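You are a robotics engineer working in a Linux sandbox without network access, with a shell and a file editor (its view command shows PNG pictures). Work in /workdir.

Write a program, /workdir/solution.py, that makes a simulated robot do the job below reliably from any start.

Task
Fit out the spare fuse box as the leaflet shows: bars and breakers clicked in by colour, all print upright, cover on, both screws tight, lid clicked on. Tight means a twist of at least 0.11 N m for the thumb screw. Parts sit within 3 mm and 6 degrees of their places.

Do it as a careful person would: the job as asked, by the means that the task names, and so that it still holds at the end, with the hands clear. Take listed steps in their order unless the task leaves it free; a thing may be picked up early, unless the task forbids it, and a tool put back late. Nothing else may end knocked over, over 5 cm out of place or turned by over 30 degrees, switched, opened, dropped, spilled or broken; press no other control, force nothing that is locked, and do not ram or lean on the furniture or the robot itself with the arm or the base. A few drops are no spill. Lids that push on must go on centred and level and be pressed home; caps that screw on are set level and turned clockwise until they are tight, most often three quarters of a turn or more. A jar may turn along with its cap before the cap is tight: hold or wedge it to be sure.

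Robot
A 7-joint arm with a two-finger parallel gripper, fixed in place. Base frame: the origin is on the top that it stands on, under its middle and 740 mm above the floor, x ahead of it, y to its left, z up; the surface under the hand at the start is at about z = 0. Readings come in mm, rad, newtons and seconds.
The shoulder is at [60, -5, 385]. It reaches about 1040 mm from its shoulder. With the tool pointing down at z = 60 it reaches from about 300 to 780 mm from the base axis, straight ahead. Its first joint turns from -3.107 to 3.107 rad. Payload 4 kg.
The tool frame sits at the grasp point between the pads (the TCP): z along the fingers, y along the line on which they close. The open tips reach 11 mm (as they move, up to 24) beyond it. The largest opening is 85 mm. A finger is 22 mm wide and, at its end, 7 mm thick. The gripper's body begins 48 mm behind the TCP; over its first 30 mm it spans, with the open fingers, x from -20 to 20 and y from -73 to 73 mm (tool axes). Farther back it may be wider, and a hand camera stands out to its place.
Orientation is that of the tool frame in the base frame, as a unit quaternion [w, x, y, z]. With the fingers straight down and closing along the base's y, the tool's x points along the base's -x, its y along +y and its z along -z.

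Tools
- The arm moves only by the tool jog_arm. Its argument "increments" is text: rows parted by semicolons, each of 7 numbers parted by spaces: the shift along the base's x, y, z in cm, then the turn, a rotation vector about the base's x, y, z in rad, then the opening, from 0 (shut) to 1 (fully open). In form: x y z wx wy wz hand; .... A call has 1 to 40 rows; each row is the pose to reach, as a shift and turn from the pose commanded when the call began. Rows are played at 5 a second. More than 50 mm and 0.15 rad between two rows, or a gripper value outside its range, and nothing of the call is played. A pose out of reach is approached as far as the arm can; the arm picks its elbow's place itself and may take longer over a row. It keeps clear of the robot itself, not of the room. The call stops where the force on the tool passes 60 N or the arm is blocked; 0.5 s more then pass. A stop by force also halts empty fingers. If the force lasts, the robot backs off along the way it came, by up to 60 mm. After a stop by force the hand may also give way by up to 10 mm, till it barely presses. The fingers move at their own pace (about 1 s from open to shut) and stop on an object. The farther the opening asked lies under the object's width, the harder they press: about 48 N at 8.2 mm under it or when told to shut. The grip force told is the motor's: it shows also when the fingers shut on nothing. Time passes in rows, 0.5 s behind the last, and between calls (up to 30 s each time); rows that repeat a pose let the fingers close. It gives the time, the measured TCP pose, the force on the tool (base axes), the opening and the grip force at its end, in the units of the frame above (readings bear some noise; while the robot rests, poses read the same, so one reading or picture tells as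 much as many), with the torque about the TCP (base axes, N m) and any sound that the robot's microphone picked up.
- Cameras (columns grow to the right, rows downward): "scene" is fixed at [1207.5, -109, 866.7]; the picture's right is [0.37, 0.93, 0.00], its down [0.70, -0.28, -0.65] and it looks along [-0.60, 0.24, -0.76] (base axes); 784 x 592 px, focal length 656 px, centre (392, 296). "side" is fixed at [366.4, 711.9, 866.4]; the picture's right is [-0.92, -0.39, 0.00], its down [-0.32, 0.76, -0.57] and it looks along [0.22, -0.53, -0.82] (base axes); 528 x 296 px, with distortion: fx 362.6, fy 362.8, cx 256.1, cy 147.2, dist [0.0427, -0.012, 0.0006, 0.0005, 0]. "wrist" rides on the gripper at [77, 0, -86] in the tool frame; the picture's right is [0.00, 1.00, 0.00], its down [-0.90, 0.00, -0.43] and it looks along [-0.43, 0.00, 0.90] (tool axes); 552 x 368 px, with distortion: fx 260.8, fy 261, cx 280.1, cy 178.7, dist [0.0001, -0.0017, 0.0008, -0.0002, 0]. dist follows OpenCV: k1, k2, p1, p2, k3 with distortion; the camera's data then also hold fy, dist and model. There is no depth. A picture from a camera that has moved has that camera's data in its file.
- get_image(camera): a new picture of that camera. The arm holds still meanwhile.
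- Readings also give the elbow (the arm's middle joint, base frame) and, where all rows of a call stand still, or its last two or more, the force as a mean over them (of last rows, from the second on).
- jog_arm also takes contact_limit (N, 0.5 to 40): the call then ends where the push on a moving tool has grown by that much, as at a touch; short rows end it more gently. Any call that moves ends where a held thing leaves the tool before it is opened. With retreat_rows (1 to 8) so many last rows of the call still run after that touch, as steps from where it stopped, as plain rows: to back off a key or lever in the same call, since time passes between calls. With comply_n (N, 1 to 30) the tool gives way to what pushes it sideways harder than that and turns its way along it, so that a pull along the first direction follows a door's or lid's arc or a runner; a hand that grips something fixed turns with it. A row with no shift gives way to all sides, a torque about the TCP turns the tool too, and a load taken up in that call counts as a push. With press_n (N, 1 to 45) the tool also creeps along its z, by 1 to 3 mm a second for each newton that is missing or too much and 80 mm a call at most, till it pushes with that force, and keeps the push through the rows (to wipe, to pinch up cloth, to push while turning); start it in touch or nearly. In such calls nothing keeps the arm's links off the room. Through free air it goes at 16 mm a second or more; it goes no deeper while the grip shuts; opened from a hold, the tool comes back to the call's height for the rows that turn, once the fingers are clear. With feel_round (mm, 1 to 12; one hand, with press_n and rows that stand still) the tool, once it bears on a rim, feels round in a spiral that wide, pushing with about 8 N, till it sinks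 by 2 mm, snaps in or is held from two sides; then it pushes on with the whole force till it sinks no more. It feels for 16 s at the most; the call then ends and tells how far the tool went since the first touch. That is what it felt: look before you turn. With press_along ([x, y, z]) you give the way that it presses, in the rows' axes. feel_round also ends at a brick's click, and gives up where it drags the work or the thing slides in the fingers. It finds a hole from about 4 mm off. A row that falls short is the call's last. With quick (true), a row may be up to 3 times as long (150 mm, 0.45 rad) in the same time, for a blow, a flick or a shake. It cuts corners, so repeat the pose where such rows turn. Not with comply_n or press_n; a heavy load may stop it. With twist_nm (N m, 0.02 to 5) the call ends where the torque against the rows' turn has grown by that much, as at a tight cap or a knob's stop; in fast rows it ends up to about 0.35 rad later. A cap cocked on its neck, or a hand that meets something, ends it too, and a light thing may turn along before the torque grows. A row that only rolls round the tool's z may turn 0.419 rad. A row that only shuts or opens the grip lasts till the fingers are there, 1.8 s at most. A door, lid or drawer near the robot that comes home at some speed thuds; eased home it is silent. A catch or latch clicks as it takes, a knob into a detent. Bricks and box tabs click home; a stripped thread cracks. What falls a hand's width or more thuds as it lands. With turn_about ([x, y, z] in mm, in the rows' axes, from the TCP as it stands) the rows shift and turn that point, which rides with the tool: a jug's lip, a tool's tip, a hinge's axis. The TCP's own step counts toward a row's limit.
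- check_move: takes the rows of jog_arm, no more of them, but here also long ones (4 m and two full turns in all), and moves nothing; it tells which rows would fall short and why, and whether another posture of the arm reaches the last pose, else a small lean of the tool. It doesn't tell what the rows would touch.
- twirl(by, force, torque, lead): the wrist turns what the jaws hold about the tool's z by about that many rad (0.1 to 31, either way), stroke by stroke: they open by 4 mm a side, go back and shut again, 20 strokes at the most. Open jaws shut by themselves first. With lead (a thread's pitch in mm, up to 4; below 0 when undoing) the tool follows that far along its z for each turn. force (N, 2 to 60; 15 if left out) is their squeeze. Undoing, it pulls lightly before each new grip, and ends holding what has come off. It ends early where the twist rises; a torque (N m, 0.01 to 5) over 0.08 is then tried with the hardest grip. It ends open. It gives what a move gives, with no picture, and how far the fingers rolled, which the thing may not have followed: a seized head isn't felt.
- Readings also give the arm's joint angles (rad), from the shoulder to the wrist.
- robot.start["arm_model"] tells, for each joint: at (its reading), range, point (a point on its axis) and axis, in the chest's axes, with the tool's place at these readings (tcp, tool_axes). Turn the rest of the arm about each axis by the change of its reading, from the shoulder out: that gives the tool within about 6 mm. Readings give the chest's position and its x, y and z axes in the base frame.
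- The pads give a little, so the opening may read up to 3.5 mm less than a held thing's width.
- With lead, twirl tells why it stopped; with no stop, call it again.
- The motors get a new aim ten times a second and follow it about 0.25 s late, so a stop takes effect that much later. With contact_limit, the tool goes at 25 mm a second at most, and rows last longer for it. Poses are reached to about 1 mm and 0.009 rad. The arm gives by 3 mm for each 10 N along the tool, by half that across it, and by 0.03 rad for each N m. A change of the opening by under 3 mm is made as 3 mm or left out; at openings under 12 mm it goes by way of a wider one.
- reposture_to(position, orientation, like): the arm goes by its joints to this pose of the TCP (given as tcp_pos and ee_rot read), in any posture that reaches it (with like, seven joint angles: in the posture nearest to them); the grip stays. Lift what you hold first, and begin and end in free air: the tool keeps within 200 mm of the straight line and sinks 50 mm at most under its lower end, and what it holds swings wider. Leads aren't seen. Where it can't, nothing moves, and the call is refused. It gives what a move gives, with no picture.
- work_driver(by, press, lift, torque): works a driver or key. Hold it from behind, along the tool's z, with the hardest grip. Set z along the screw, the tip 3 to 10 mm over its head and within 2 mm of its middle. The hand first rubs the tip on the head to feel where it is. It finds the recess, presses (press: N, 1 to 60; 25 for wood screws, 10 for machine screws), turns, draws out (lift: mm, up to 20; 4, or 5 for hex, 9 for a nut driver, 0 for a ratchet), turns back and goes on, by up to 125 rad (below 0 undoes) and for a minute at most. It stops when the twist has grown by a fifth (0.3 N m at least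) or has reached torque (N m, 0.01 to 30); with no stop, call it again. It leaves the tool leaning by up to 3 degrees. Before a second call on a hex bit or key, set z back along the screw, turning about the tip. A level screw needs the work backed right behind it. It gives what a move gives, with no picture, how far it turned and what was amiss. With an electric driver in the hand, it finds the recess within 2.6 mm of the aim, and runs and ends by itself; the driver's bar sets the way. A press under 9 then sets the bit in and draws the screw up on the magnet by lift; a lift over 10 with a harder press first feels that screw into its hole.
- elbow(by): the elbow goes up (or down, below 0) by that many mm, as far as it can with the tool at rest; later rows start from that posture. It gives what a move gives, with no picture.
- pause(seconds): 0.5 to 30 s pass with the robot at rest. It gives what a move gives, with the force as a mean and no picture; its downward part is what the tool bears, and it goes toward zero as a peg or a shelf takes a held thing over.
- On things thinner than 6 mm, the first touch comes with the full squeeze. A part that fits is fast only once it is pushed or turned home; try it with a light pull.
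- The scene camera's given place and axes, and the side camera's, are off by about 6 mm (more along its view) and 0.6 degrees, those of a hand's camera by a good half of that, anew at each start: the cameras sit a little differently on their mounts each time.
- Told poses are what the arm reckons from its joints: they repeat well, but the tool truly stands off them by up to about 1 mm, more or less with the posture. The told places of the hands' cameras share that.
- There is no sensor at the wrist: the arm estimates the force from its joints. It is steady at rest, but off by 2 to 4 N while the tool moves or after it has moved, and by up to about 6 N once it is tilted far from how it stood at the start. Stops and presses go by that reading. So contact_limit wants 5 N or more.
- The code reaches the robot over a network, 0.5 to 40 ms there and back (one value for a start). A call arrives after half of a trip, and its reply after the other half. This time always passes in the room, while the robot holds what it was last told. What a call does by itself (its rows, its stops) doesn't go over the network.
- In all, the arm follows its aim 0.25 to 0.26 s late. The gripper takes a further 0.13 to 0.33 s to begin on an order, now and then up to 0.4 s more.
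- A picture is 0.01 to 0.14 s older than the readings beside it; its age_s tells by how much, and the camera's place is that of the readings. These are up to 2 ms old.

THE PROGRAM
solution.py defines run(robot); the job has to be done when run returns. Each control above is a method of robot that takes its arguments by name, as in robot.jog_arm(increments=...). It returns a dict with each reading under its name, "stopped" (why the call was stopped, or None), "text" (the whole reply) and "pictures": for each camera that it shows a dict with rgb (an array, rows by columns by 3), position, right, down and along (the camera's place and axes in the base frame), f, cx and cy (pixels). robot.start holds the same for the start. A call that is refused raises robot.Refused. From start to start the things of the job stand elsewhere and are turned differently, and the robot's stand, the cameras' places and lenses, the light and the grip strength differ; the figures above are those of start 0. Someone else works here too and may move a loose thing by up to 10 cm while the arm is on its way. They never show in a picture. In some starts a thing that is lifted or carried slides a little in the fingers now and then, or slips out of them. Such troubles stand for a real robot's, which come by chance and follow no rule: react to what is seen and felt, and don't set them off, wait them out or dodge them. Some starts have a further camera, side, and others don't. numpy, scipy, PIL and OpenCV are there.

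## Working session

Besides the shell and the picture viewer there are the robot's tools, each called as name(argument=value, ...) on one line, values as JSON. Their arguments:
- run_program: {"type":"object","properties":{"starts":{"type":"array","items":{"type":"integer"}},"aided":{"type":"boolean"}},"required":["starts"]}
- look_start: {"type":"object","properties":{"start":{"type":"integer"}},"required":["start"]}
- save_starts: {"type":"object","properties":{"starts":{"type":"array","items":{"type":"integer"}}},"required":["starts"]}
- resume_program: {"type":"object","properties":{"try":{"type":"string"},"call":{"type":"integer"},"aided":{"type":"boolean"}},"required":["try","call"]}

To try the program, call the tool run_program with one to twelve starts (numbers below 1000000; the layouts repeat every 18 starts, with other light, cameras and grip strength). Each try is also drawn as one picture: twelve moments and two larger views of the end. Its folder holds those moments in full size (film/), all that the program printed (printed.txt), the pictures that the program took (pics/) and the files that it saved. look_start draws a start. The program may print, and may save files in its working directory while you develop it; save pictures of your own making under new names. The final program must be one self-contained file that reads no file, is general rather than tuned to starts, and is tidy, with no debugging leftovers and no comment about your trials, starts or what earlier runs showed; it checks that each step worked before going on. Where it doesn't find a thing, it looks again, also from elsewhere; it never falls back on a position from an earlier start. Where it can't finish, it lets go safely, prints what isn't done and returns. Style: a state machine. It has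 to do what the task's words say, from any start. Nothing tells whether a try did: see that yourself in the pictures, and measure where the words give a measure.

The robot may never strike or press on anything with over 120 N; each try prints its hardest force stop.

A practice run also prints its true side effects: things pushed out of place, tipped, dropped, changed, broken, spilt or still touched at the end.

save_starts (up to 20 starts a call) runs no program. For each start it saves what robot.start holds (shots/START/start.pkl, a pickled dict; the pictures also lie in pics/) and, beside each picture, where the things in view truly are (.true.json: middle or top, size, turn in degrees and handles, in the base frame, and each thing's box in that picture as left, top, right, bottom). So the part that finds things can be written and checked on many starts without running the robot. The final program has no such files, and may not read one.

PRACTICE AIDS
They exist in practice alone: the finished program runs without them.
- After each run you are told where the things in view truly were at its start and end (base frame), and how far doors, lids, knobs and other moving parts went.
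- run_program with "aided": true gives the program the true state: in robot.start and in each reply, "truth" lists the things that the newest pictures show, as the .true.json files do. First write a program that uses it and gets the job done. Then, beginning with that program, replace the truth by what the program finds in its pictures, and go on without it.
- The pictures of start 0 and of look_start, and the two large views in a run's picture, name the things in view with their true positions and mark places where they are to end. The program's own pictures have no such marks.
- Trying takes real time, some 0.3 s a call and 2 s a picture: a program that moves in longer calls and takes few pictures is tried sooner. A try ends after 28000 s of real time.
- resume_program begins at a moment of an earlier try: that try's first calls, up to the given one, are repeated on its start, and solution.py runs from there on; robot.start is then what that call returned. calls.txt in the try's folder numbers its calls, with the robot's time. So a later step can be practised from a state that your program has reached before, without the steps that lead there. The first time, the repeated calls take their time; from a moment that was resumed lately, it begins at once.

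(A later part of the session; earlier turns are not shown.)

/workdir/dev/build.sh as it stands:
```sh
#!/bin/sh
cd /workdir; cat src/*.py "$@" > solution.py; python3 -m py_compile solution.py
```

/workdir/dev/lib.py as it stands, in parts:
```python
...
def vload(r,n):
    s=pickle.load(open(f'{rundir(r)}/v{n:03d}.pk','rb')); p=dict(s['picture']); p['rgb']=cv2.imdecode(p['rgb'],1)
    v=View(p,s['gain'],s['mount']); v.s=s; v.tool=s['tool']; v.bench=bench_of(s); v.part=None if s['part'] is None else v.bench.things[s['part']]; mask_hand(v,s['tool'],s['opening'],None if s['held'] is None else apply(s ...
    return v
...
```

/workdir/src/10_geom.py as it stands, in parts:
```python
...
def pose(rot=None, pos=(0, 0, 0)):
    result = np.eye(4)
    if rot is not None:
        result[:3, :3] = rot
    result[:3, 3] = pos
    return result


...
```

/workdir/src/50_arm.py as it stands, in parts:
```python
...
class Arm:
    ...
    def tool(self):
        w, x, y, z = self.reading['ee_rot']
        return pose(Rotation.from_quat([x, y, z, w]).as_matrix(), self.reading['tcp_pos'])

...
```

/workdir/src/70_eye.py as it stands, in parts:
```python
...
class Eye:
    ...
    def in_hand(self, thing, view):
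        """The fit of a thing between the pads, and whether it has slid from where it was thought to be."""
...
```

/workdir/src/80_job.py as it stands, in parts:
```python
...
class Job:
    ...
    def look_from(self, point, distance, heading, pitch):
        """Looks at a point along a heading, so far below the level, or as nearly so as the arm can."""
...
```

```bash
cd /workdir; cat src/50_arm.py src/35_search.py
```

```text
# ----------------------------------------------------------------------------
# The arm
# ----------------------------------------------------------------------------

DOWN = np.diag([-1.0, 1.0, -1.0])


def tool_rotation(heading, lean=0.0):
    """Fingers down, the camera looking towards heading; a lean swings the fingertips that way."""
    return rotation(Z * heading) @ rotation(-Y * lean) @ DOWN


class Kinematics:
    def __init__(self, start):
        model, chest = start['arm_model'], np.array(start['chest position'])
        self.at, self.limits = np.array(model['at']), np.array(model['range'])
        self.points, self.axes = np.array(model['point']) + chest, unit(np.array(model['axis']))
        self.tool = pose(np.array(model['tool_axes']).T, np.array(model['tcp']) + chest)
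        _, points, _ = self.forward(np.zeros(7))
        self.shoulder = np.r_[points[0, :2], points[1, 2]]
        self.upper, self.lower = points[3, 2] - points[1, 2], points[5, 2] - points[3, 2]
        self.hand = np.dot(self.tool[:3, 3] - self.points[5], self.tool[:3, 2])

    def forward(self, joints):
        """The tool's pose, and a point on each joint's axis with that axis."""
        rot, pos, points, axes = np.eye(3), np.zeros(3), [], []
        for point, axis, angle in zip(self.points, self.axes, joints - self.at):
            points.append(rot @ point + pos)
            axes.append(rot @ axis)
            rot = rot @ rotation(axis * angle)
            pos = points[-1] - rot @ point
        return pose(rot, pos) @ self.tool, np.array(points), np.array(axes)

    def postures(self, frames):
        """Rough joint angles with the elbow straight up, and how far each pose is within reach (mm)."""
        frames = np.asarray(frames).reshape(-1, 4, 4)
        way = frames[:, :3, 2]
        wrist = frames[:, :3, 3] - self.hand * way - self.shoulder
        distance = np.linalg.norm(wrist, axis=1)
        azimuth = np.arctan2(wrist[:, 1], wrist[:, 0])
        bend = np.arccos(np.clip((distance ** 2 - self.upper ** 2 - self.lower ** 2) / (2 * self.upper * self.lower), -1, 1))
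        pitch = np.arccos(wrist[:, 2] / distance) - np.arctan2(self.lower * np.sin(bend), self.upper + self.lower * np.cos(bend))
        forearm = Rotation.from_euler('ZY', np.c_[azimuth, pitch + bend]).as_matrix()
        local = forearm.transpose(0, 2, 1) @ frames[:, :3, :3]
        joints = np.c_[azimuth, pitch, 0 * pitch, bend, -np.arctan2(local[:, 1, 2], local[:, 0, 2]),
                       np.arccos(np.clip(local[:, 2, 2], -1, 1)), np.arctan2(local[:, 2, 1], local[:, 2, 0])]
        return joints, self.upper + self.lower - distance

    def forearms(self, frames):
        """The forearm's pose for each of the tool's, with the elbow straight up."""
        joints = self.postures(frames)[0]
        rot = Rotation.from_euler('ZY', np.c_[joints[:, 0], joints[:, 1] + joints[:, 3]]).as_matrix()
        return poses(rot, frames[:, :3, 3] - self.hand * frames[:, :3, 2])

    def ease(self, frames):
        """Above 0 where the arm takes a pose without straining a joint; 1 for a comfortable one."""
        joints, spare = self.postures(frames)
        radius = self.upper * np.sin(joints[:, 1]) + self.lower * np.sin(joints[:, 1] + joints[:, 3])
        return np.min([(spare - 4) / 40, (radius - 210) / 120, (2.48 - joints[:, 3]) / 0.3,
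                       (2.4 - np.abs(joints[:, 4])) / 0.7, (1.98 - joints[:, 5]) / 0.2, (joints[:, 5] - 0.15) / 0.3,
                       (2.8 - np.abs(joints[:, 6])) / 0.5, np.ones(len(joints))], 0)

    def hub(self, frame, point):
        """A roomy pose high up towards a point, in which the last joint stands as it does for a given pose."""
        roll = np.clip(self.postures(frame)[0][0, 6], -2.3, 2.3)
        return self.forward(np.array([np.arctan2(point[1], point[0]), 0.45, 0, 1.25, 0, np.pi - 1.7, roll]))[0]

    def follow(self, joints, frames):
        """The joint angles at each pose, by the least motion from one to the next."""
        postures = []
        for target in frames:
            for _ in range(3):
                tool, points, axes = self.forward(joints)
                error = np.r_[(target[:3, 3] - tool[:3, 3]) / 300, rotation_vector(target[:3, :3] @ tool[:3, :3].T)]
                jacobian = np.r_[np.cross(axes, tool[:3, 3] - points).T / 300, axes.T]
                joints = joints + jacobian.T @ np.linalg.solve(jacobian @ jacobian.T + 1e-3 * np.eye(6), error)
            postures.append(joints)
        return np.array(postures)

    def strain(self, joints, frames, obstacles):
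        """How near its limits a path leads the arm, and how twisted it leaves it; infinite if it can't follow."""
        postures = self.follow(joints, frames)
        tools, points, _ = map(np.array, zip(*map(self.forward, postures)))
        forearms = [pose(swing(Z, wrist - elbow), wrist) for elbow, wrist in points[:, [3, 5]]]
        spare = np.minimum(postures - self.limits[:, 0], self.limits[:, 1] - postures).min()
        if spare < 0.04 or np.abs(tools - frames).max() > 3 or clearance(FOREARM, forearms, obstacles).min() < 12:
            return np.inf
        return max(0, 1 - spare / 0.2) + max(0, abs(postures[-1, 2]) - 0.4) + max(0, abs(postures[-1, 4]) - 1.8)

    def sweep(self, joints, start, end):
        """The poses on the way from start to end when all joints turn evenly."""
        last = self.follow(self.postures(end)[0][0], [end])[0]
        stops = [self.forward(joints + share * (last - joints))[0] for share in span(0, 1, 0.11 / (np.abs(last - joints).sum() / 1.3 + 0.11))[1:-1]]
        return [frame for a, b in zip([start] + stops, stops + [end]) for frame in line(a, b)]


def refined(frames):
    """A path with poses put in between, for checking clearances."""
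    return frames[:1] + [frame for a, b in zip(frames, frames[1:]) for frame in line(a, b, 16, 0.07)]


def line(start, end, step=45.0, angle_step=0.13, extra_roll=0.0):
    """Poses after start up to end: the tool's z swings the short way while it rolls about that z."""
    tilt = rotation_vector(swing(start[:3, 2], end[:3, 2]))
    roll = yaw_of((rotation(tilt) @ start[:3, :3]).T @ end[:3, :3]) + extra_roll
    count = max(1, int(np.ceil(max(gap(start, end)[0] / step, np.hypot(np.linalg.norm(tilt), roll) / angle_step))))
    return [pose(rotation(tilt * t) @ start[:3, :3] @ rotation(Z * roll * t), start[:3, 3] + t * (end[:3, 3] - start[:3, 3]))
            for t in np.arange(1, count + 1) / count]


class Arm:
    """Sends poses as rows and keeps the newest readings."""

    def __init__(self, robot):
        self.robot = robot
        self.reading = robot.start
        self.kinematics = Kinematics(robot.start)
        self.asked = min(FULL_OPEN, robot.start['gripper_width'])
        self.clicked = False

    @property
    def tool(self):
        w, x, y, z = self.reading['ee_rot']
        return pose(Rotation.from_quat([x, y, z, w]).as_matrix(), self.reading['tcp_pos'])

    @property
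    def joints(self):
        return np.array(self.reading['joint angles'])

    @property
    def opening(self):
        return min(FULL_OPEN, self.reading['gripper_width'])

    @property
    def force(self):
        return np.array(self.reading.get('mean force', self.reading['force']))

    def holds(self, width):
        return self.asked < width and -4.5 < self.opening - width < 2.5

    def call(self, name, **arguments):
        self.reading = getattr(self.robot, name)(**arguments)
        self.clicked |= any(line.startswith('heard') and ('snap' in line or 'click' in line) for line in self.reading['text'].splitlines())
        return self.reading

    def rows(self, frames, start):
        values = [np.r_[(frame[:3, 3] - start[:3, 3]) / 10, rotation_vector(frame[:3, :3] @ start[:3, :3].T),
                        np.clip(self.asked / FULL_OPEN, 0, 1)] for frame in frames]
        return '; '.join(' '.join(f'{v:.4f}' for v in row) for row in values)

    def play(self, frames, **options):
        """Runs through poses in as few calls as may be. False if a call was stopped."""
        frames, start = list(frames), self.tool
        while frames:
            count = 1
            while count < min(40, len(frames)) and gap(start, frames[count])[1] < 2.9:
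                count += 1
            if self.call('jog_arm', increments=self.rows(frames[:count], start), **options)['stopped']:
                return False
            start, frames = frames[count - 1], frames[count:]
            if frames and (gap(start, self.tool)[0] > 10 or gap(start, self.tool)[1] > 0.1):
                return False
        return True

    def move(self, target, step=45.0, rest=1, **options):
        return self.play(line(self.tool, target, step) + [target] * rest, **options)

    def nudge(self, offset):
        """Shifts the commanded pose, from which the tool stands off while it bears on something."""
        return self.move(shift(*offset) @ self.tool, 8, rest=2)

    def set_fingers(self, opening):
        self.asked = opening
        self.play([self.tool])

    def lift_elbow(self):
        """Takes back the sag that the elbow gathers over many moves."""
        kinematics = self.kinematics
        top = kinematics.shoulder[2] + kinematics.upper * np.cos(kinematics.postures(self.tool)[0][0, 1])
        if top - self.reading['elbow'][2] > 15:
            self.call('elbow', by=float(top - self.reading['elbow'][2]))

    def repose(self, target):
        """Goes to a pose in free air by the joints, into the posture with the elbow up."""
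        x, y, z, w = Rotation.from_matrix(target[:3, :3]).as_quat()
        self.call('reposture_to', position=target[:3, 3].tolist(), orientation=[w, x, y, z],
                  like=self.kinematics.postures(target)[0][0].tolist())


# ----------------------------------------------------------------------------
# Searching pictures for a shape
# ----------------------------------------------------------------------------

RANDOM = np.random.default_rng(0)
FREE = np.array([1, 1, 0.7, 0.7, 0.7, 1])
LEVEL = np.array([1, 1, 0.1, 0.01, 0.01, 1])
DECK = 72.0     # height of the fitted cover's top, on which a thing may be left lying


def resemblance(shape, frames, views, blur, stride=1, others=()):
    """For many poses, from about 0 to 1: how like the shape's sketch the views look there; what others hide counts nothing."""
    total, seen = np.zeros(len(frames)), np.zeros(len(frames))
    middles = frames[:, :3, :3] @ shape.middle + frames[:, :3, 3]
    materials = np.unique(shape.material)
    for view in views:
        height, width = view.clear.shape
        local = (middles - view.eye) @ view.frame[:3, :3]
        margin = shape.radius * view.focal[0] / np.maximum(local[:, 2:], 1)
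        pixels = view.pixels_of(local)
        inside = np.flatnonzero(((pixels > -margin / 2) & (pixels < [width, height] + margin / 2)).all(1) & (local[:, 2] > 40))
        if not len(inside):
            continue
        grain = view.blurred_grain(float(np.clip(np.round(blur * view.focal[0] / np.median(local[inside, 2])), 1, 6)))
        maps = np.stack([(2 * view.likeness(m) - 1) * view.clear for m in materials])
        for chunk in np.array_split(inside, -(-len(inside) // 4000)):
            placed = (inverse(view.frame) @ frames[chunk]).astype(np.float32)
            sides, which = np.unique(((-local[chunk, None] @ placed[:, :3, :3])[:, 0] @ SIDES.T).argmax(1), return_inverse=True)
            faces, material, edges, ways = (np.array(field)[:, ::stride] for field in zip(*map(shape.sketch, sides)))
            points = np.concatenate([faces, edges, edges + ways], 1).astype(np.float32)[which]
            points = points @ placed[:, :3, :3].transpose(0, 2, 1) + placed[:, None, :3, 3]
            shown = ~hidden(view.eye, apply(view.frame, points.reshape(-1, 3)), others) if others else np.ones(points[..., 0].size, bool)
            face_shown, edge_shown, _ = np.split(shown.reshape(len(chunk), -1), 3, axis=1)
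            on_faces, on_edges, ahead = np.split(points[..., :2] / np.maximum(points[..., 2:], 1), 3, axis=1)
            along = ahead - on_edges
            along = (along[..., 0] + 1j * along[..., 1]) ** 2
            (fx, fy), (ex, ey) = (np.clip(np.moveaxis(p * view.focal + view.centre + 0.5, -1, 0), 0,
                                          [[[width - 1]], [[height - 1]]]).astype(int) for p in (on_faces, on_edges))
            colour = (maps[np.searchsorted(materials, material)[which], fy, fx] * face_shown).mean(1)
            found = grain[ey, ex] * edge_shown[..., None]
            edge = -((found[..., 0] * along.real + found[..., 1] * along.imag) / (np.abs(along) + 1e-12)).mean(1)
            total[chunk] += 0.4 * colour + 0.9 * edge
            seen[chunk] += np.maximum(view.clear[fy, fx].mean(1), view.clear[ey, ex].mean(1))
    return total / (seen + 0.5)


def distinct(shape, frames, scores, count, apart):
    """The best poses, leaving out those whose corners lie near a better one's."""
    order = np.argsort(-scores)[:100 * count]
    corners = frames[order, :3, :3] @ shape.corners.T + frames[order, :3, 3:]
    chosen, left = [], np.arange(len(order))
    while len(left) and len(chosen) < count:
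        chosen.append(order[left[0]])
        left = left[np.abs(corners[left] - corners[left[0]]).max((1, 2)) > apart]
    return np.array(chosen, int)


def climb(shape, frames, views, freedom, blurs=(4, 4, 3, 3, 2, 2, 1.5, 1.5), axes=np.eye(3)):
    """Improves poses by random steps. freedom: 0 to 1 for each shift and turn in those axes."""
    tries = 24
    for blur in blurs:
        steps = RANDOM.normal(size=(len(frames), tries, 6)) * freedom * blur * 0.6
        steps = (steps * (RANDOM.random(steps.shape) < 0.6)) @ np.kron(np.eye(2), axes.T)
        steps[:, 0] = 0
        rot = rotations(steps[..., 3:].reshape(-1, 3) * 1.6 / shape.radius).reshape(-1, tries, 3, 3) @ frames[:, None, :3, :3]
        middles = frames[:, :3, :3] @ shape.middle + frames[:, :3, 3]
        trials = poses(rot, middles[:, None] + steps[..., :3] - rot @ shape.middle)
        scores = resemblance(shape, trials.reshape(-1, 4, 4), views, blur).reshape(-1, tries)
        frames, scores = trials[np.arange(len(frames)), scores.argmax(1)], scores.max(1)
    return frames, scores


def rated_fit(shape, frame, views, others, *settings):
    """A fit with its score made up of the edges that were met and the overall resemblance."""
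    result = fit(shape, frame, views, others, *settings)
    edges = result.score * result.count / (result.count + 25)
    overall = resemblance(shape, result.pose[None], views, 1.5, 1, others)[0] * min(1, result.count / 40)
    return result._replace(score=(edges + overall) / 2)


def sunk(shape, frames, others):
    """For each pose, how deep a thing would be in the table or the board, or its bulk in the box or its own twin."""
    ground, solid = (joined([boxes_of(TABLE_SLAB)] + [boxes_of(other.hulls, frame) for other, frame in others if other in shapes])
                     for shapes in ([BOARD], [BOX.shape, COVER.shape, shape]))
    bulk = shape.hulls[np.ptp(shape.hulls, axis=1).prod(1).argmax()]
    return -np.minimum(clearance(boxes_of(shape.hulls), frames, ground, 0.0), clearance(boxes_of(bulk), frames, solid, 0.0))


def best_fits(shape, guesses, views, others, freedom):
    """The few poses that suit the views best, starting from many rough guesses."""
    guesses = guesses[np.argsort(-resemblance(shape, guesses, views, 4, 3))[:2500]]
    scores = resemblance(shape, guesses, views, 4) - (sunk(shape, guesses, others) > 6.5)
    guesses = guesses[distinct(shape, guesses, scores, 100, 8)]
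    guesses = guesses[np.argsort(-resemblance(shape, guesses, views, 4, 2, others))[:40]]
    frames = np.r_[guesses, climb(shape, guesses, views, freedom)[0]]
    scores = resemblance(shape, frames, views, 2, 1, others) - 0.04 * np.maximum(sunk(shape, frames, others) - 2, 0)
    return [rated_fit(shape, frames[index], views, others, freedom * [8, 8, 8, 0.2, 0.2, 0.2], (4, 2))
            for index in distinct(shape, frames, scores, 6, 5) if scores[index] > scores.max() - 0.15]


def key_map(view, material, others):
    """Where a view shows a material that the known things don't account for: pale ones broadly, others in spots."""
    pale = material in (WHITE, SMOKE)
    known = [apply(frame, grid(*piece.T)) for shape, frame in others for piece, own in zip(shape.pieces, shape.material)
             if own in (material, PAPER) or pale and own != MAT]
    image = view.likeness(material) * (1 - silhouette(view, np.reshape(known, (-1, 8, 3)), 1)) * view.clear
    scale = view.focal[0] / max(view.eye[2] - 40, 80)
    if pale:
        return cv2.blur(image * (1 - 0.6 * view.likeness(TABLE)), (int(40 * scale),) * 2)
    image = cv2.blur(image, (max(2, int(3 * scale)),) * 2)
    size = int(22 * scale) * 2 + 1
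    offsets = grid(*[np.arange(size) - size // 2] * 2)
    strips = [np.abs(offsets @ (np.cos(angle), np.sin(angle))) < 0.6 for angle in spread(0, np.pi, 15 * DEG)]
    patterns = strips if material == BLACK else [np.ones(size * size)]      # shadows come in strips
    image = image - np.max([cv2.morphologyEx(image, cv2.MORPH_OPEN, pattern.reshape(size, size).astype(np.uint8))
                            for pattern in patterns], 0)
    return cv2.dilate(image, np.ones((int(4 * scale) * 2 + 1,) * 2, np.uint8))


def seeds(points, maps, views, count):
    """Those of the points that stand out most in the views' maps."""
    total, seen = np.zeros(len(points)), np.zeros(len(points))
    for view, image in zip(views, maps):
        clear, value = sample(np.dstack([view.clear, image]), view.project(points)).T
        total, seen = total + clear * value, seen + clear
    share = total / (seen + 0.3)
    order = np.argsort(-share)[:count]
    return points[order[share[order] > 0.2]]


def tops(places, others):
    """The height of the table, or of what stands on it, at each place."""
    heights = np.zeros(len(places))
    for shape, frame in others:
        near = np.flatnonzero(np.linalg.norm(places - apply(frame, shape.middle)[:2], axis=1) < shape.radius)
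        if len(near):
            eyes = apply(inverse(frame), np.c_[places[near], np.full(len(near), 500.0)])
            heights[near] = np.maximum(heights[near], 500 - shape.cast(eyes, np.tile(-frame[2, :3], (len(near), 1)))[0])
    return heights


def settled(kind, frame, others):
    """The nearest pose in which a thing rests squarely; on the top under it, if it is about as high as that."""
    frame = kind.levelled(frame)
    up = kind.canonical(frame, Z)[2, :3]
    rest = max(kind.rests, key=lambda rest: rest[2, :3] @ up)
    rise = tops(apply(frame, kind.shape.middle)[None, :2], others)[0] + rest[2, 3] - frame[2, 3]
    return shift(z=rise) @ frame if abs(rise) < 7 else frame


def credit(kind, result, others):
    """A fit's score, less something if the thing would lean, float or be sunk in the ground."""
    leaning = min(1, gap(result.pose, kind.levelled(result.pose))[1] / 0.4)
    props = joined([boxes_of(TABLE_SLAB)] + [boxes_of(shape.hulls, frame) for shape, frame in others])
    floating = clearance(boxes_of(kind.shape.hulls), result.pose, props, 15.0)[0]
    return result.score - 0.07 * leaning - 0.02 * max(0, floating - 4) - 0.04 * max(0, sunk(kind.shape, result.pose, others)[0] - 2)


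def search(kind, views, others, places, anyhow=False):
    """The best fits of a thing that rests near one of the places, or lies there anyhow."""
    guesses, ground = [], tops(places, others)
    for material, mark in kind.marks:
        maps = [key_map(view, material, others) for view in views]
        if anyhow:
            near = seeds(np.array([(x, y, z) for z in range(8, 110, 6) for x, y in places]), maps, views, 600)
            if len(near):
                rot = Rotation.random(50000, random_state=RANDOM).as_matrix()
                guesses.append(poses(rot, near[RANDOM.integers(len(near), size=len(rot))] - rot @ mark))
            continue
        for rest in kind.rests:
            points = np.c_[places, ground + apply(rest, mark)[2]][(ground < 30) | (np.abs(ground - DECK) < 2)]
            near = seeds(points, maps, views, 600 if material in (BLACK, WHITE, SMOKE) else 250)
            whole = 2 * np.pi / (1 if abs(rest[2, 2]) < 0.5 else kind.turns or 50)
            rot = rotations(np.outer(spread(0, whole, min(0.3, 9 / kind.shape.radius)), Z)) @ rest[:3, :3]
            guesses.append(poses(rot, near[:, None] - rot @ mark).reshape(-1, 4, 4))
    if not sum(map(len, guesses)):
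        return []
    return best_fits(kind.shape, np.concatenate(guesses), views, others, FREE if anyhow or len(kind.rests) > 1 else LEVEL)


def find_board(pictures):
    """The rough pose of the teal board, with its y towards the robot, or None."""
    step, xs, ys = 10.0, np.arange(-200, 1400, 10.0), np.arange(-1000, 1000, 10.0)
    points = grid(xs, ys, [10])
    votes, seen = np.zeros(len(points)), np.zeros(len(points))
    for picture in pictures:
        view = View(picture, np.ones(3))
        inside = view.sees(points)
        if inside.sum() > 500:
            tones = tone(sample(cv2.blur(view.rgb, (3, 3)), view.project(points)))
            table = np.median(tones[inside & (tones[:, 2] >= np.percentile(tones[inside, 2], 85))], 0)
            a, b, level = (tones - table).T
            votes += inside * ((a < -0.11) & (a > -0.4) & (np.abs(b - 0.04) < 0.12) & (level < -0.2) & (level > -1.7))
            seen += inside
    image = (votes / np.maximum(seen, 1)).reshape(len(xs), len(ys)).astype(np.float32)
    offsets = grid(*[np.arange(-52, 53) * step] * 2, [0])
    best = (0.2, None)
    for yaw in spread(0, np.pi, 1.5 * DEG):
        beyond = (np.abs(offsets @ rotation(Z * yaw)) - BOARD.bounds[1])[:, :2].max(1).reshape(105, 105)
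        inner, rim = (beyond < 0) * (1.0 + 2 * (beyond > -30)), (beyond >= 0) & (beyond < 40)
        scores = cv2.filter2D(image, -1, inner / inner.sum() - rim / rim.sum(), borderType=cv2.BORDER_CONSTANT)
        if scores.max() > best[0]:
            best = (scores.max(), shift(*points[scores.argmax(), :2]) @ turn(Z, yaw))
    board = best[1]
    return board if board is None or board[:2, 1] @ board[:2, 3] < 0 else board @ turn(Z, np.pi)


def find_leaflet(views, board):
    """The fit of the leaflet's panel, which faces the board from the robot's side."""
    x, y, yaw = grid(span(-250, 250, 10), span(140, 300, 10), span(-0.4, 0.4, 0.04)).T
    guesses = board @ poses(rotations(np.outer(yaw, Z)), np.c_[x, y, 0 * x + 4]) @ turn(X, 60 * DEG)
    scores = resemblance(LEAFLET, guesses, views, 7)
    frames, scores = climb(LEAFLET, guesses[distinct(LEAFLET, guesses, scores, 20, 20)], views, LEVEL, (7, 7, 5, 5, 4, 3, 3, 2))
    return Fit(frames[scores.argmax()], scores.max(), 0)
```

```bash
cd /workdir; dev/build.sh dev/hook.py
export OMP_NUM_THREADS=1 OPENBLAS_NUM_THREADS=1; cat > /tmp/t.py <<'EOF'
exec(open('/workdir/dev/lib.py').read())
import types
r='028_start18'
n=0
for k in range(20,120):
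    v=vload(r,k); p=v.part
    if v.s['held'] is None or p not in v.bench.modules: continue
    p.pose=v.tool@v.s['gripped']
    e=Eye.__new__(Eye); e.bench=v.bench; e.arm=types.SimpleNamespace(tool=v.tool)
    res,slid=e.in_hand(p,v); print(k,p.name,slid,round(res.score,2),(res.pose[:3,3]-p.pose[:3,3])@v.tool[:3,:3]); n+=1
    if n>8: break
EOF
python3 /tmp/t.py
```

```text
70 main switch False 0.57 [0.25 0.82 0.57]
71 main switch False 0.54 [ 0.02 -0.41  0.77]
77 main switch False 0.48 [-0.29  0.11  1.02]
78 main switch False 0.48 [-1.33 -0.85 -0.13]
84 main switch False 0.5 [-0.31 -0.41  0.29]
85 main switch False 0.53 [-0.98 -0.34  0.44]
86 main switch False 0.55 [-0.86 -0.41  0.37]
87 main switch False 0.54 [-0.83 -0.46  0.13]
93 green breaker True 0.45 [-0.21 -0.05  3.89]
```

run_program(starts=[40,42,45,46,50,41,43,48], aided=true)

```text
start 40: the program ran to its end; ended at 1542 s after 613 calls; force stops 0; side effects: none; picture: runs/029_start40/film.png
truly, at the start (base frame, mm): spare fuse box middle [547.0, -11.0, 39.0], turned -39.0 degrees; fuse box cover middle [853.0, -197.0, 36.0], turned -34.0 degrees; blue neutral bar middle [745.0, 31.0, 10.0], turned 133.0 degrees; green earth bar middle [595.0, 164.0, 16.0], turned 152.0 degrees; wide main switch module middle [475.0, 177.0, 28.0], turned -55.0 degrees; six amp breaker middle [320.0, 200.0, 48.0], turned 135.0 degrees; ten amp breaker middle [416.0, 105.0, 48.0], turned 135.0 degrees; twenty amp breaker middle [435.0, 244.0, 48.0], turned 135.0 degrees; twenty-five amp breaker middle [368.0, 152.0, 48.0], turned 135.0 degrees; thirty-two amp breaker middle [387.0, 291.0, 48.0], turned 135.0 degrees; thumb screw middle [339.0, 54.0, 27.0], turned 135.0 degrees; thumb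 screw middle [262.0, 41.0, 10.0], turned 87.0 degrees; smoked lid middle [711.0, -324.0, 20.0], turned 68.0 degrees
truly, at the end (base frame, mm): spare fuse box middle [532.0, -19.0, 39.0], turned -46.0 degrees; fuse box cover middle [532.0, -19.0, 58.0], turned -46.0 degrees; blue neutral bar middle [543.0, 48.0, 42.0], turned 134.0 degrees; green earth bar middle [599.0, -9.0, 42.0], turned 134.0 degrees; wide main switch module middle [501.0, 12.0, 56.0], turned -46.0 degrees; six amp breaker middle [520.0, -7.0, 56.0], turned -46.0 degrees; ten amp breaker middle [532.0, -19.0, 56.0], turned -46.0 degrees; twenty amp breaker middle [544.0, -32.0, 56.0], turned -45.0 degrees; twenty-five amp breaker middle [557.0, -45.0, 56.0], turned -45.0 degrees; thirty-two amp breaker middle [570.0, -58.0, 56.0], turned -46.0 degrees; thumb screw middle [458.0, 56.0, 72.0], turned 137.0 degrees; thumb screw middle [605.0, -94.0, 72.0], turned -102.0 degrees; smoked lid middle [532.0, -19.0, 89.0], turned -45.0 degrees; fuse box board middle [569.0, -25.0, 13.0], turned 135.0 degrees; fuse box leaflet middle [347.0, -232.0, 133.0], turned 131.0 degrees
green bar: it does not go into its place
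green bar: the box is not where it was
green bar: it does not go into its place
cover: it has not stayed in its place
cover: it does not go into its place
cover: it does not go into its place
The fuse box is fitted out.

start 42: the program ran to its end; ended at 608 s after 295 calls; force stops 0; side effects: fb main on the floor; picture: runs/029_start42/film.png
truly, at the start (base frame, mm): spare fuse box middle [544.0, -49.0, 39.0], turned 135.0 degrees; fuse box cover middle [864.0, -209.0, 36.0], turned -46.0 degrees; blue neutral bar middle [716.0, 17.0, 16.0], turned -118.0 degrees; green earth bar middle [636.0, 106.0, 16.0], turned -54.0 degrees; wide main switch module middle [294.0, 311.0, 26.0], turned 135.0 degrees; six amp breaker middle [320.0, 200.0, 48.0], turned 135.0 degrees; ten amp breaker middle [416.0, 105.0, 48.0], turned 135.0 degrees; twenty amp breaker middle [435.0, 244.0, 48.0], turned 135.0 degrees; twenty-five amp breaker middle [368.0, 152.0, 48.0], turned 135.0 degrees; thirty-two amp breaker middle [387.0, 291.0, 48.0], turned 135.0 degrees; thumb screw middle [371.0, 53.0, 20.0], turned -175.0 degrees; thumb screw middle [334.0, 102.0, 20.0], turned 166.0 degrees; smoked lid middle [712.0, -327.0, 20.0], turned 135.0 degrees; fuse box board middle [569.0, -25.0, 13.0], turned 135.0 degrees; fuse box leaflet middle [353.0, -244.0, 133.0], turned 127.0 degrees
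truly, at the end (base frame, mm): spare fuse box middle [545.0, -49.0, 39.0], turned 135.0 degrees; fuse box cover middle [864.0, -209.0, 36.0], turned -46.0 degrees; blue neutral bar middle [534.0, -117.0, 42.0], turned -45.0 degrees; green earth bar middle [477.0, -60.0, 42.0], turned 135.0 degrees; wide main switch module middle [1198.0, 81.0, -702.0], turned -150.0 degrees; six amp breaker middle [320.0, 200.0, 48.0], turned 135.0 degrees; ten amp breaker middle [416.0, 105.0, 48.0], turned 135.0 degrees; twenty amp breaker middle [435.0, 244.0, 48.0], turned 135.0 degrees; twenty-five amp breaker middle [368.0, 152.0, 48.0], turned 135.0 degrees; thirty-two amp breaker middle [387.0, 291.0, 48.0], turned 135.0 degrees; thumb screw middle [371.0, 53.0, 20.0], turned 131.0 degrees; thumb screw middle [333.0, 104.0, 20.0], turned 111.0 degrees; smoked lid middle [712.0, -327.0, 20.0], turned 135.0 degrees; fuse box leaflet middle [353.0, -244.0, 133.0], turned 127.0 degrees; fuse box board middle [569.0, -25.0, 13.0], turned 135.0 degrees; yellow t-shirt middle [630.0, -616.0, 22.0], its own corners (two of the hem, then the upper outer ends) [[578.0, -597.0, 3.0], [638.0, -615.0, 2.0], [610.0, -683.0, 1.0], [681.0, -504.0, 2.0]], the middle of its top edge [688.0, -624.0, 2.0], 22% lying open
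main switch: it has left the fingers
main switch: the hand met something
main switch: the hand met something
main switch: it has left the fingers
main switch: the fingers did not shut on it
main switch: it is not where it was
main switch: it is not where it was
main switch: it is not where it was
main switch: it is not where it was
main switch: it is not where it was
main switch: it is not where it was
Not done: main switch not fitted, green breaker not fitted, red breaker not fitted, blue breaker not fitted, yellow breaker not fitted, purple breaker not fitted, cover not fitted, left screw not fitted, right screw not fitted, lid not fitted, left screw not tight, right screw not tight

start 45: the program ran to its end; ended at 1875 s after 761 calls; force stops 0; side effects: none; picture: runs/029_start45/film.png
truly, at the start (base frame, mm): spare fuse box middle [615.0, 23.0, 39.0], turned 135.0 degrees; fuse box cover middle [948.0, -164.0, 36.0], turned 141.0 degrees; blue neutral bar middle [748.0, 57.0, 16.0], turned -72.0 degrees; green earth bar middle [665.0, 168.0, 16.0], turned -168.0 degrees; wide main switch module middle [564.0, 271.0, 28.0], turned -17.0 degrees; six amp breaker middle [391.0, 272.0, 48.0], turned 135.0 degrees; ten amp breaker middle [486.0, 177.0, 48.0], turned 135.0 degrees; twenty amp breaker middle [505.0, 317.0, 48.0], turned 135.0 degrees; twenty-five amp breaker middle [439.0, 225.0, 48.0], turned 135.0 degrees; thirty-two amp breaker middle [457.0, 364.0, 48.0], turned 135.0 degrees; thumb screw middle [430.0, 102.0, 20.0], turned -139.0 degrees; thumb screw middle [332.0, 95.0, 10.0], turned 161.0 degrees; smoked lid middle [823.0, -278.0, 20.0], turned -74.0 degrees
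truly, at the end (base frame, mm): spare fuse box middle [616.0, 23.0, 39.0], turned 135.0 degrees; fuse box cover middle [615.0, 23.0, 58.0], turned 135.0 degrees; blue neutral bar middle [605.0, -44.0, 42.0], turned -45.0 degrees; green earth bar middle [549.0, 13.0, 42.0], turned 135.0 degrees; wide main switch module middle [648.0, -8.0, 56.0], turned 135.0 degrees; six amp breaker middle [629.0, 11.0, 56.0], turned 135.0 degrees; ten amp breaker middle [616.0, 23.0, 56.0], turned 135.0 degrees; twenty amp breaker middle [603.0, 36.0, 56.0], turned 135.0 degrees; twenty-five amp breaker middle [590.0, 49.0, 56.0], turned 135.0 degrees; thirty-two amp breaker middle [578.0, 61.0, 56.0], turned 135.0 degrees; thumb screw middle [542.0, 97.0, 72.0], turned 26.0 degrees; thumb screw middle [690.0, -51.0, 72.0], turned 64.0 degrees; smoked lid middle [615.0, 23.0, 89.0], turned -45.0 degrees; fuse box board middle [640.0, 48.0, 13.0], turned 135.0 degrees; fuse box leaflet middle [476.0, -200.0, 133.0], turned 139.0 degrees
lid: it is not where it was
lid: it is not where it was
lid: it is not where it was
lid: it is not where it was
lid: it is not where it was
The fuse box is fitted out.

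start 46: the program ran to its end; ended at 1247 s after 508 calls; force stops 0; side effects: none; picture: runs/029_start46/film.png
truly, at the start (base frame, mm): spare fuse box middle [580.0, -14.0, 39.0], turned 135.0 degrees; fuse box cover middle [849.0, -155.0, 36.0], turned 135.0 degrees; blue neutral bar middle [728.0, 77.0, 16.0], turned -98.0 degrees; green earth bar middle [639.0, 200.0, 13.0], turned 123.0 degrees; wide main switch module middle [260.0, 227.0, 28.0], turned 150.0 degrees; six amp breaker middle [356.0, 236.0, 48.0], turned 135.0 degrees; ten amp breaker middle [451.0, 140.0, 48.0], turned 135.0 degrees; twenty amp breaker middle [470.0, 279.0, 48.0], turned 135.0 degrees; twenty-five amp breaker middle [404.0, 187.0, 48.0], turned 135.0 degrees; thirty-two amp breaker middle [423.0, 327.0, 48.0], turned 135.0 degrees; thumb screw middle [393.0, 26.0, 20.0], turned -86.0 degrees; thumb screw middle [307.0, 43.0, 10.0], turned -160.0 degrees; smoked lid middle [707.0, -222.0, 20.0], turned -46.0 degrees
truly, at the end (base frame, mm): spare fuse box middle [580.0, -14.0, 39.0], turned 135.0 degrees; fuse box cover middle [580.0, -14.0, 58.0], turned 135.0 degrees; blue neutral bar middle [569.0, -81.0, 42.0], turned 135.0 degrees; green earth bar middle [513.0, -25.0, 42.0], turned 135.0 degrees; wide main switch module middle [612.0, -46.0, 56.0], turned 135.0 degrees; six amp breaker middle [593.0, -27.0, 56.0], turned 135.0 degrees; ten amp breaker middle [580.0, -14.0, 56.0], turned 135.0 degrees; twenty amp breaker middle [567.0, -2.0, 56.0], turned 135.0 degrees; twenty-five amp breaker middle [555.0, 11.0, 56.0], turned 135.0 degrees; thirty-two amp breaker middle [542.0, 24.0, 56.0], turned 135.0 degrees; thumb screw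 middle [506.0, 60.0, 72.0], turned 59.0 degrees; thumb screw middle [654.0, -89.0, 72.0], turned -80.0 degrees; smoked lid middle [580.0, -14.0, 89.0], turned -46.0 degrees; fuse box board middle [605.0, 11.0, 13.0], turned 135.0 degrees; fuse box leaflet middle [465.0, -246.0, 133.0], turned 140.0 degrees
The fuse box is fitted out.

start 50: the program ran to its end; ended at 1298 s after 496 calls; force stops 0; side effects: none; picture: runs/029_start50/film.png
truly, at the start (base frame, mm): spare fuse box middle [527.0, 32.0, 39.0], turned 141.0 degrees; fuse box cover middle [813.0, -120.0, 36.0], turned 135.0 degrees; blue neutral bar middle [702.0, 137.0, 14.0], turned -38.0 degrees; green earth bar middle [594.0, 165.0, 16.0], turned 22.0 degrees; wide main switch module middle [557.0, 236.0, 28.0], turned 133.0 degrees; six amp breaker middle [320.0, 271.0, 48.0], turned 135.0 degrees; ten amp breaker middle [416.0, 175.0, 48.0], turned 135.0 degrees; twenty amp breaker middle [435.0, 315.0, 48.0], turned 135.0 degrees; twenty-five amp breaker middle [368.0, 223.0, 48.0], turned 135.0 degrees; thirty-two amp breaker middle [387.0, 362.0, 48.0], turned 135.0 degrees; thumb screw middle [269.0, 90.0, 10.0], turned -112.0 degrees; thumb screw middle [308.0, 156.0, 27.0], turned 135.0 degrees; smoked lid middle [654.0, -175.0, 20.0], turned -58.0 degrees
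truly, at the end (base frame, mm): spare fuse box middle [527.0, 32.0, 39.0], turned 141.0 degrees; fuse box cover middle [527.0, 33.0, 58.0], turned 141.0 degrees; blue neutral bar middle [523.0, -36.0, 42.0], turned -40.0 degrees; green earth bar middle [461.0, 15.0, 42.0], turned 141.0 degrees; wide main switch module middle [562.0, 3.0, 56.0], turned 141.0 degrees; six amp breaker middle [541.0, 20.0, 56.0], turned 141.0 degrees; ten amp breaker middle [527.0, 32.0, 56.0], turned 141.0 degrees; twenty amp breaker middle [513.0, 43.0, 56.0], turned 141.0 degrees; twenty-five amp breaker middle [499.0, 55.0, 56.0], turned 141.0 degrees; thirty-two amp breaker middle [485.0, 66.0, 56.0], turned 141.0 degrees; thumb screw middle [608.0, -35.0, 72.0], turned -127.0 degrees; thumb screw middle [446.0, 98.0, 72.0], turned -43.0 degrees; smoked lid middle [527.0, 33.0, 89.0], turned -40.0 degrees; fuse box board middle [569.0, 46.0, 13.0], turned 135.0 degrees; fuse box leaflet middle [383.0, -183.0, 133.0], turned 134.0 degrees
blue bar: it has left the fingers
green bar: it is not where it was
green bar: it is not where it was
The fuse box is fitted out.

start 41: the program ran to its end; ended at 1144 s after 452 calls; force stops 0; side effects: none; picture: runs/029_start41/film.png
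truly, at the start (base frame, mm): spare fuse box middle [615.0, 21.0, 39.0], turned 135.0 degrees; fuse box cover middle [884.0, -120.0, 36.0], turned 135.0 degrees; blue neutral bar middle [754.0, 125.0, 16.0], turned -1.0 degrees; green earth bar middle [671.0, 148.0, 16.0], turned -19.0 degrees; wide main switch module middle [562.0, 258.0, 48.0], turned 135.0 degrees; six amp breaker middle [391.0, 271.0, 48.0], turned 135.0 degrees; ten amp breaker middle [486.0, 175.0, 48.0], turned 135.0 degrees; twenty amp breaker middle [506.0, 315.0, 48.0], turned 135.0 degrees; twenty-five amp breaker middle [439.0, 223.0, 48.0], turned 135.0 degrees; thirty-two amp breaker middle [458.0, 362.0, 48.0], turned 135.0 degrees; thumb screw middle [331.0, 75.0, 10.0], turned 31.0 degrees; thumb screw middle [379.0, 156.0, 27.0], turned 135.0 degrees; smoked lid middle [771.0, -205.0, 20.0], turned 135.0 degrees
truly, at the end (base frame, mm): spare fuse box middle [616.0, 21.0, 39.0], turned 135.0 degrees; fuse box cover middle [616.0, 21.0, 58.0], turned 135.0 degrees; blue neutral bar middle [605.0, -46.0, 42.0], turned -45.0 degrees; green earth bar middle [549.0, 10.0, 42.0], turned 135.0 degrees; wide main switch module middle [648.0, -11.0, 56.0], turned 135.0 degrees; six amp breaker middle [629.0, 8.0, 56.0], turned 135.0 degrees; ten amp breaker middle [616.0, 21.0, 56.0], turned 135.0 degrees; twenty amp breaker middle [603.0, 34.0, 56.0], turned 135.0 degrees; twenty-five amp breaker middle [590.0, 46.0, 56.0], turned 135.0 degrees; thirty-two amp breaker middle [578.0, 59.0, 56.0], turned 135.0 degrees; thumb screw middle [542.0, 95.0, 72.0], turned -161.0 degrees; thumb screw middle [690.0, -54.0, 72.0], turned -97.0 degrees; smoked lid middle [616.0, 21.0, 89.0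], turned 135.0 degrees; fuse box board middle [640.0, 46.0, 13.0], turned 135.0 degrees; fuse box leaflet middle [470.0, -171.0, 133.0], turned 136.0 degrees
The fuse box is fitted out.

start 43: the program ran to its end; ended at 1420 s after 566 calls; force stops 0; side effects: none; picture: runs/029_start43/film.png
truly, at the start (base frame, mm): spare fuse box middle [544.0, 21.0, 39.0], turned 135.0 degrees; fuse box cover middle [813.0, -120.0, 36.0], turned 135.0 degrees; blue neutral bar middle [671.0, 118.0, 16.0], turned -122.0 degrees; green earth bar middle [644.0, 193.0, 15.0], turned 50.0 degrees; wide main switch module middle [335.0, 422.0, 26.0], turned 135.0 degrees; six amp breaker middle [320.0, 271.0, 48.0], turned 135.0 degrees; ten amp breaker middle [416.0, 175.0, 48.0], turned 135.0 degrees; twenty amp breaker middle [435.0, 315.0, 48.0], turned 135.0 degrees; twenty-five amp breaker middle [368.0, 223.0, 48.0], turned 135.0 degrees; thirty-two amp breaker middle [387.0, 362.0, 48.0], turned 135.0 degrees; thumb screw middle [411.0, 115.0, 20.0], turned 78.0 degrees; thumb screw middle [308.0, 156.0, 27.0], turned 135.0 degrees; smoked lid middle [700.0, -249.0, 20.0], turned 103.0 degrees; fuse box board middle [569.0, 46.0, 13.0], turned 135.0 degrees; fuse box leaflet middle [347.0, -169.0, 133.0], turned 137.0 degrees
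truly, at the end (base frame, mm): spare fuse box middle [545.0, 22.0, 39.0], turned 135.0 degrees; fuse box cover middle [545.0, 23.0, 58.0], turned 135.0 degrees; blue neutral bar middle [535.0, -45.0, 42.0], turned -45.0 degrees; green earth bar middle [478.0, 11.0, 42.0], turned -46.0 degrees; wide main switch module middle [577.0, -10.0, 56.0], turned 135.0 degrees; six amp breaker middle [558.0, 9.0, 56.0], turned 135.0 degrees; ten amp breaker middle [545.0, 22.0, 56.0], turned 135.0 degrees; twenty amp breaker middle [533.0, 34.0, 56.0], turned 135.0 degrees; twenty-five amp breaker middle [520.0, 47.0, 56.0], turned 134.0 degrees; thirty-two amp breaker middle [507.0, 60.0, 56.0], turned 135.0 degrees; thumb screw middle [619.0, -53.0, 72.0], turned -83.0 degrees; thumb screw middle [471.0, 96.0, 72.0], turned 79.0 degrees; smoked lid middle [545.0, 23.0, 89.0], turned 134.0 degrees; fuse box board middle [569.0, 46.0, 13.0], turned 135.0 degrees; fuse box leaflet middle [347.0, -169.0, 133.0], turned 137.0 degrees
main switch: the hand met something
main switch: the hand met something
The fuse box is fitted out.

start 48: the program ran to its end; ended at 1275 s after 524 calls; force stops 0; side effects: none; picture: runs/029_start48/film.png
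truly, at the start (base frame, mm): spare fuse box middle [544.0, 21.0, 39.0], turned 135.0 degrees; fuse box cover middle [813.0, -120.0, 36.0], turned 135.0 degrees; blue neutral bar middle [710.0, 121.0, 16.0], turned 152.0 degrees; green earth bar middle [573.0, 166.0, 16.0], turned 153.0 degrees; wide main switch module middle [504.0, 235.0, 28.0], turned -127.0 degrees; six amp breaker middle [320.0, 271.0, 48.0], turned 135.0 degrees; ten amp breaker middle [416.0, 175.0, 48.0], turned 135.0 degrees; twenty amp breaker middle [435.0, 315.0, 48.0], turned 135.0 degrees; twenty-five amp breaker middle [368.0, 223.0, 48.0], turned 135.0 degrees; thirty-two amp breaker middle [387.0, 362.0, 48.0], turned 135.0 degrees; thumb screw middle [339.0, 125.0, 27.0], turned 135.0 degrees; thumb screw middle [308.0, 156.0, 27.0], turned 135.0 degrees; smoked lid middle [646.0, -196.0, 20.0], turned 137.0 degrees; fuse box leaflet middle [436.0, -205.0, 133.0], turned 135.0 degrees; fuse box board middle [569.0, 46.0, 13.0], turned 135.0 degrees
truly, at the end (base frame, mm): spare fuse box middle [545.0, 21.0, 39.0], turned 135.0 degrees; fuse box cover middle [546.0, 21.0, 58.0], turned 135.0 degrees; blue neutral bar middle [534.0, -46.0, 42.0], turned -45.0 degrees; green earth bar middle [478.0, 10.0, 42.0], turned -45.0 degrees; wide main switch module middle [577.0, -11.0, 56.0], turned 135.0 degrees; six amp breaker middle [558.0, 8.0, 56.0], turned 135.0 degrees; ten amp breaker middle [545.0, 21.0, 56.0], turned 135.0 degrees; twenty amp breaker middle [532.0, 34.0, 56.0], turned 135.0 degrees; twenty-five amp breaker middle [520.0, 46.0, 56.0], turned 135.0 degrees; thirty-two amp breaker middle [507.0, 59.0, 56.0], turned 135.0 degrees; thumb screw middle [471.0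, 95.0, 72.0], turned 28.0 degrees; thumb screw middle [619.0, -53.0, 72.0], turned -60.0 degrees; smoked lid middle [546.0, 21.0, 89.0], turned 135.0 degrees; fuse box board middle [569.0, 46.0, 13.0], turned 135.0 degrees; fuse box leaflet middle [436.0, -205.0, 133.0], turned 135.0 degrees
The fuse box is fitted out.
```

```bash
cd /workdir
cat dev/lg.sh dev/lf.sh; grep -n "TROUBLE\|== \(note\|survey\)" runs/029_start42/log.txt | cut -c1-150
```

```text
#!/bin/sh
# lg.sh run [from-pattern] : brief log
cat /workdir/runs/$1*/log.txt | sed -n "/${2:-.}/,\$p" | grep -v "picture v\|jog_ax[0-9]*  -> [^F]*F[^w]*w[0-9.]* *$\|== choose" | sed 's/  */ /g; s/\[ /[/g; s/ \]/]/g; s/([0-9].[0-9]s)//' | cut -c1-${3:-200}
#!/bin/sh
# lf.sh run [from] [width]: full log
cat /workdir/runs/$1*/log.txt | sed -n "/${2:-.}/,\$p" | grep -v "refit" | sed 's/  */ /g; s/\[ /[/g; s/ \]/]/g; s/([0-9].[0-9]s)//' | cut -c1-${3:-220}
9:== survey fuse box #6 t=14 real=16
156:== note blue bar #73 t=168 real=407 cpu=61 mem=393
257:== note green bar #121 t=247 real=544 cpu=73 mem=393
290:!! TROUBLE main switch it has left the fingers 
294:== survey main switch #136 t=274 real=586
363:!! TROUBLE main switch the hand met something 
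390:!! TROUBLE main switch the hand met something 
511:!! TROUBLE main switch it has left the fingers 
515:== survey main switch #225 t=445 real=847
591:!! TROUBLE main switch the fingers did not shut on it 
610:!! TROUBLE main switch it is not where it was 
628:!! TROUBLE main switch it is not where it was 
646:!! TROUBLE main switch it is not where it was 
666:!! TROUBLE main switch it is not where it was 
685:!! TROUBLE main switch it is not where it was 
705:!! TROUBLE main switch it is not where it was 
```

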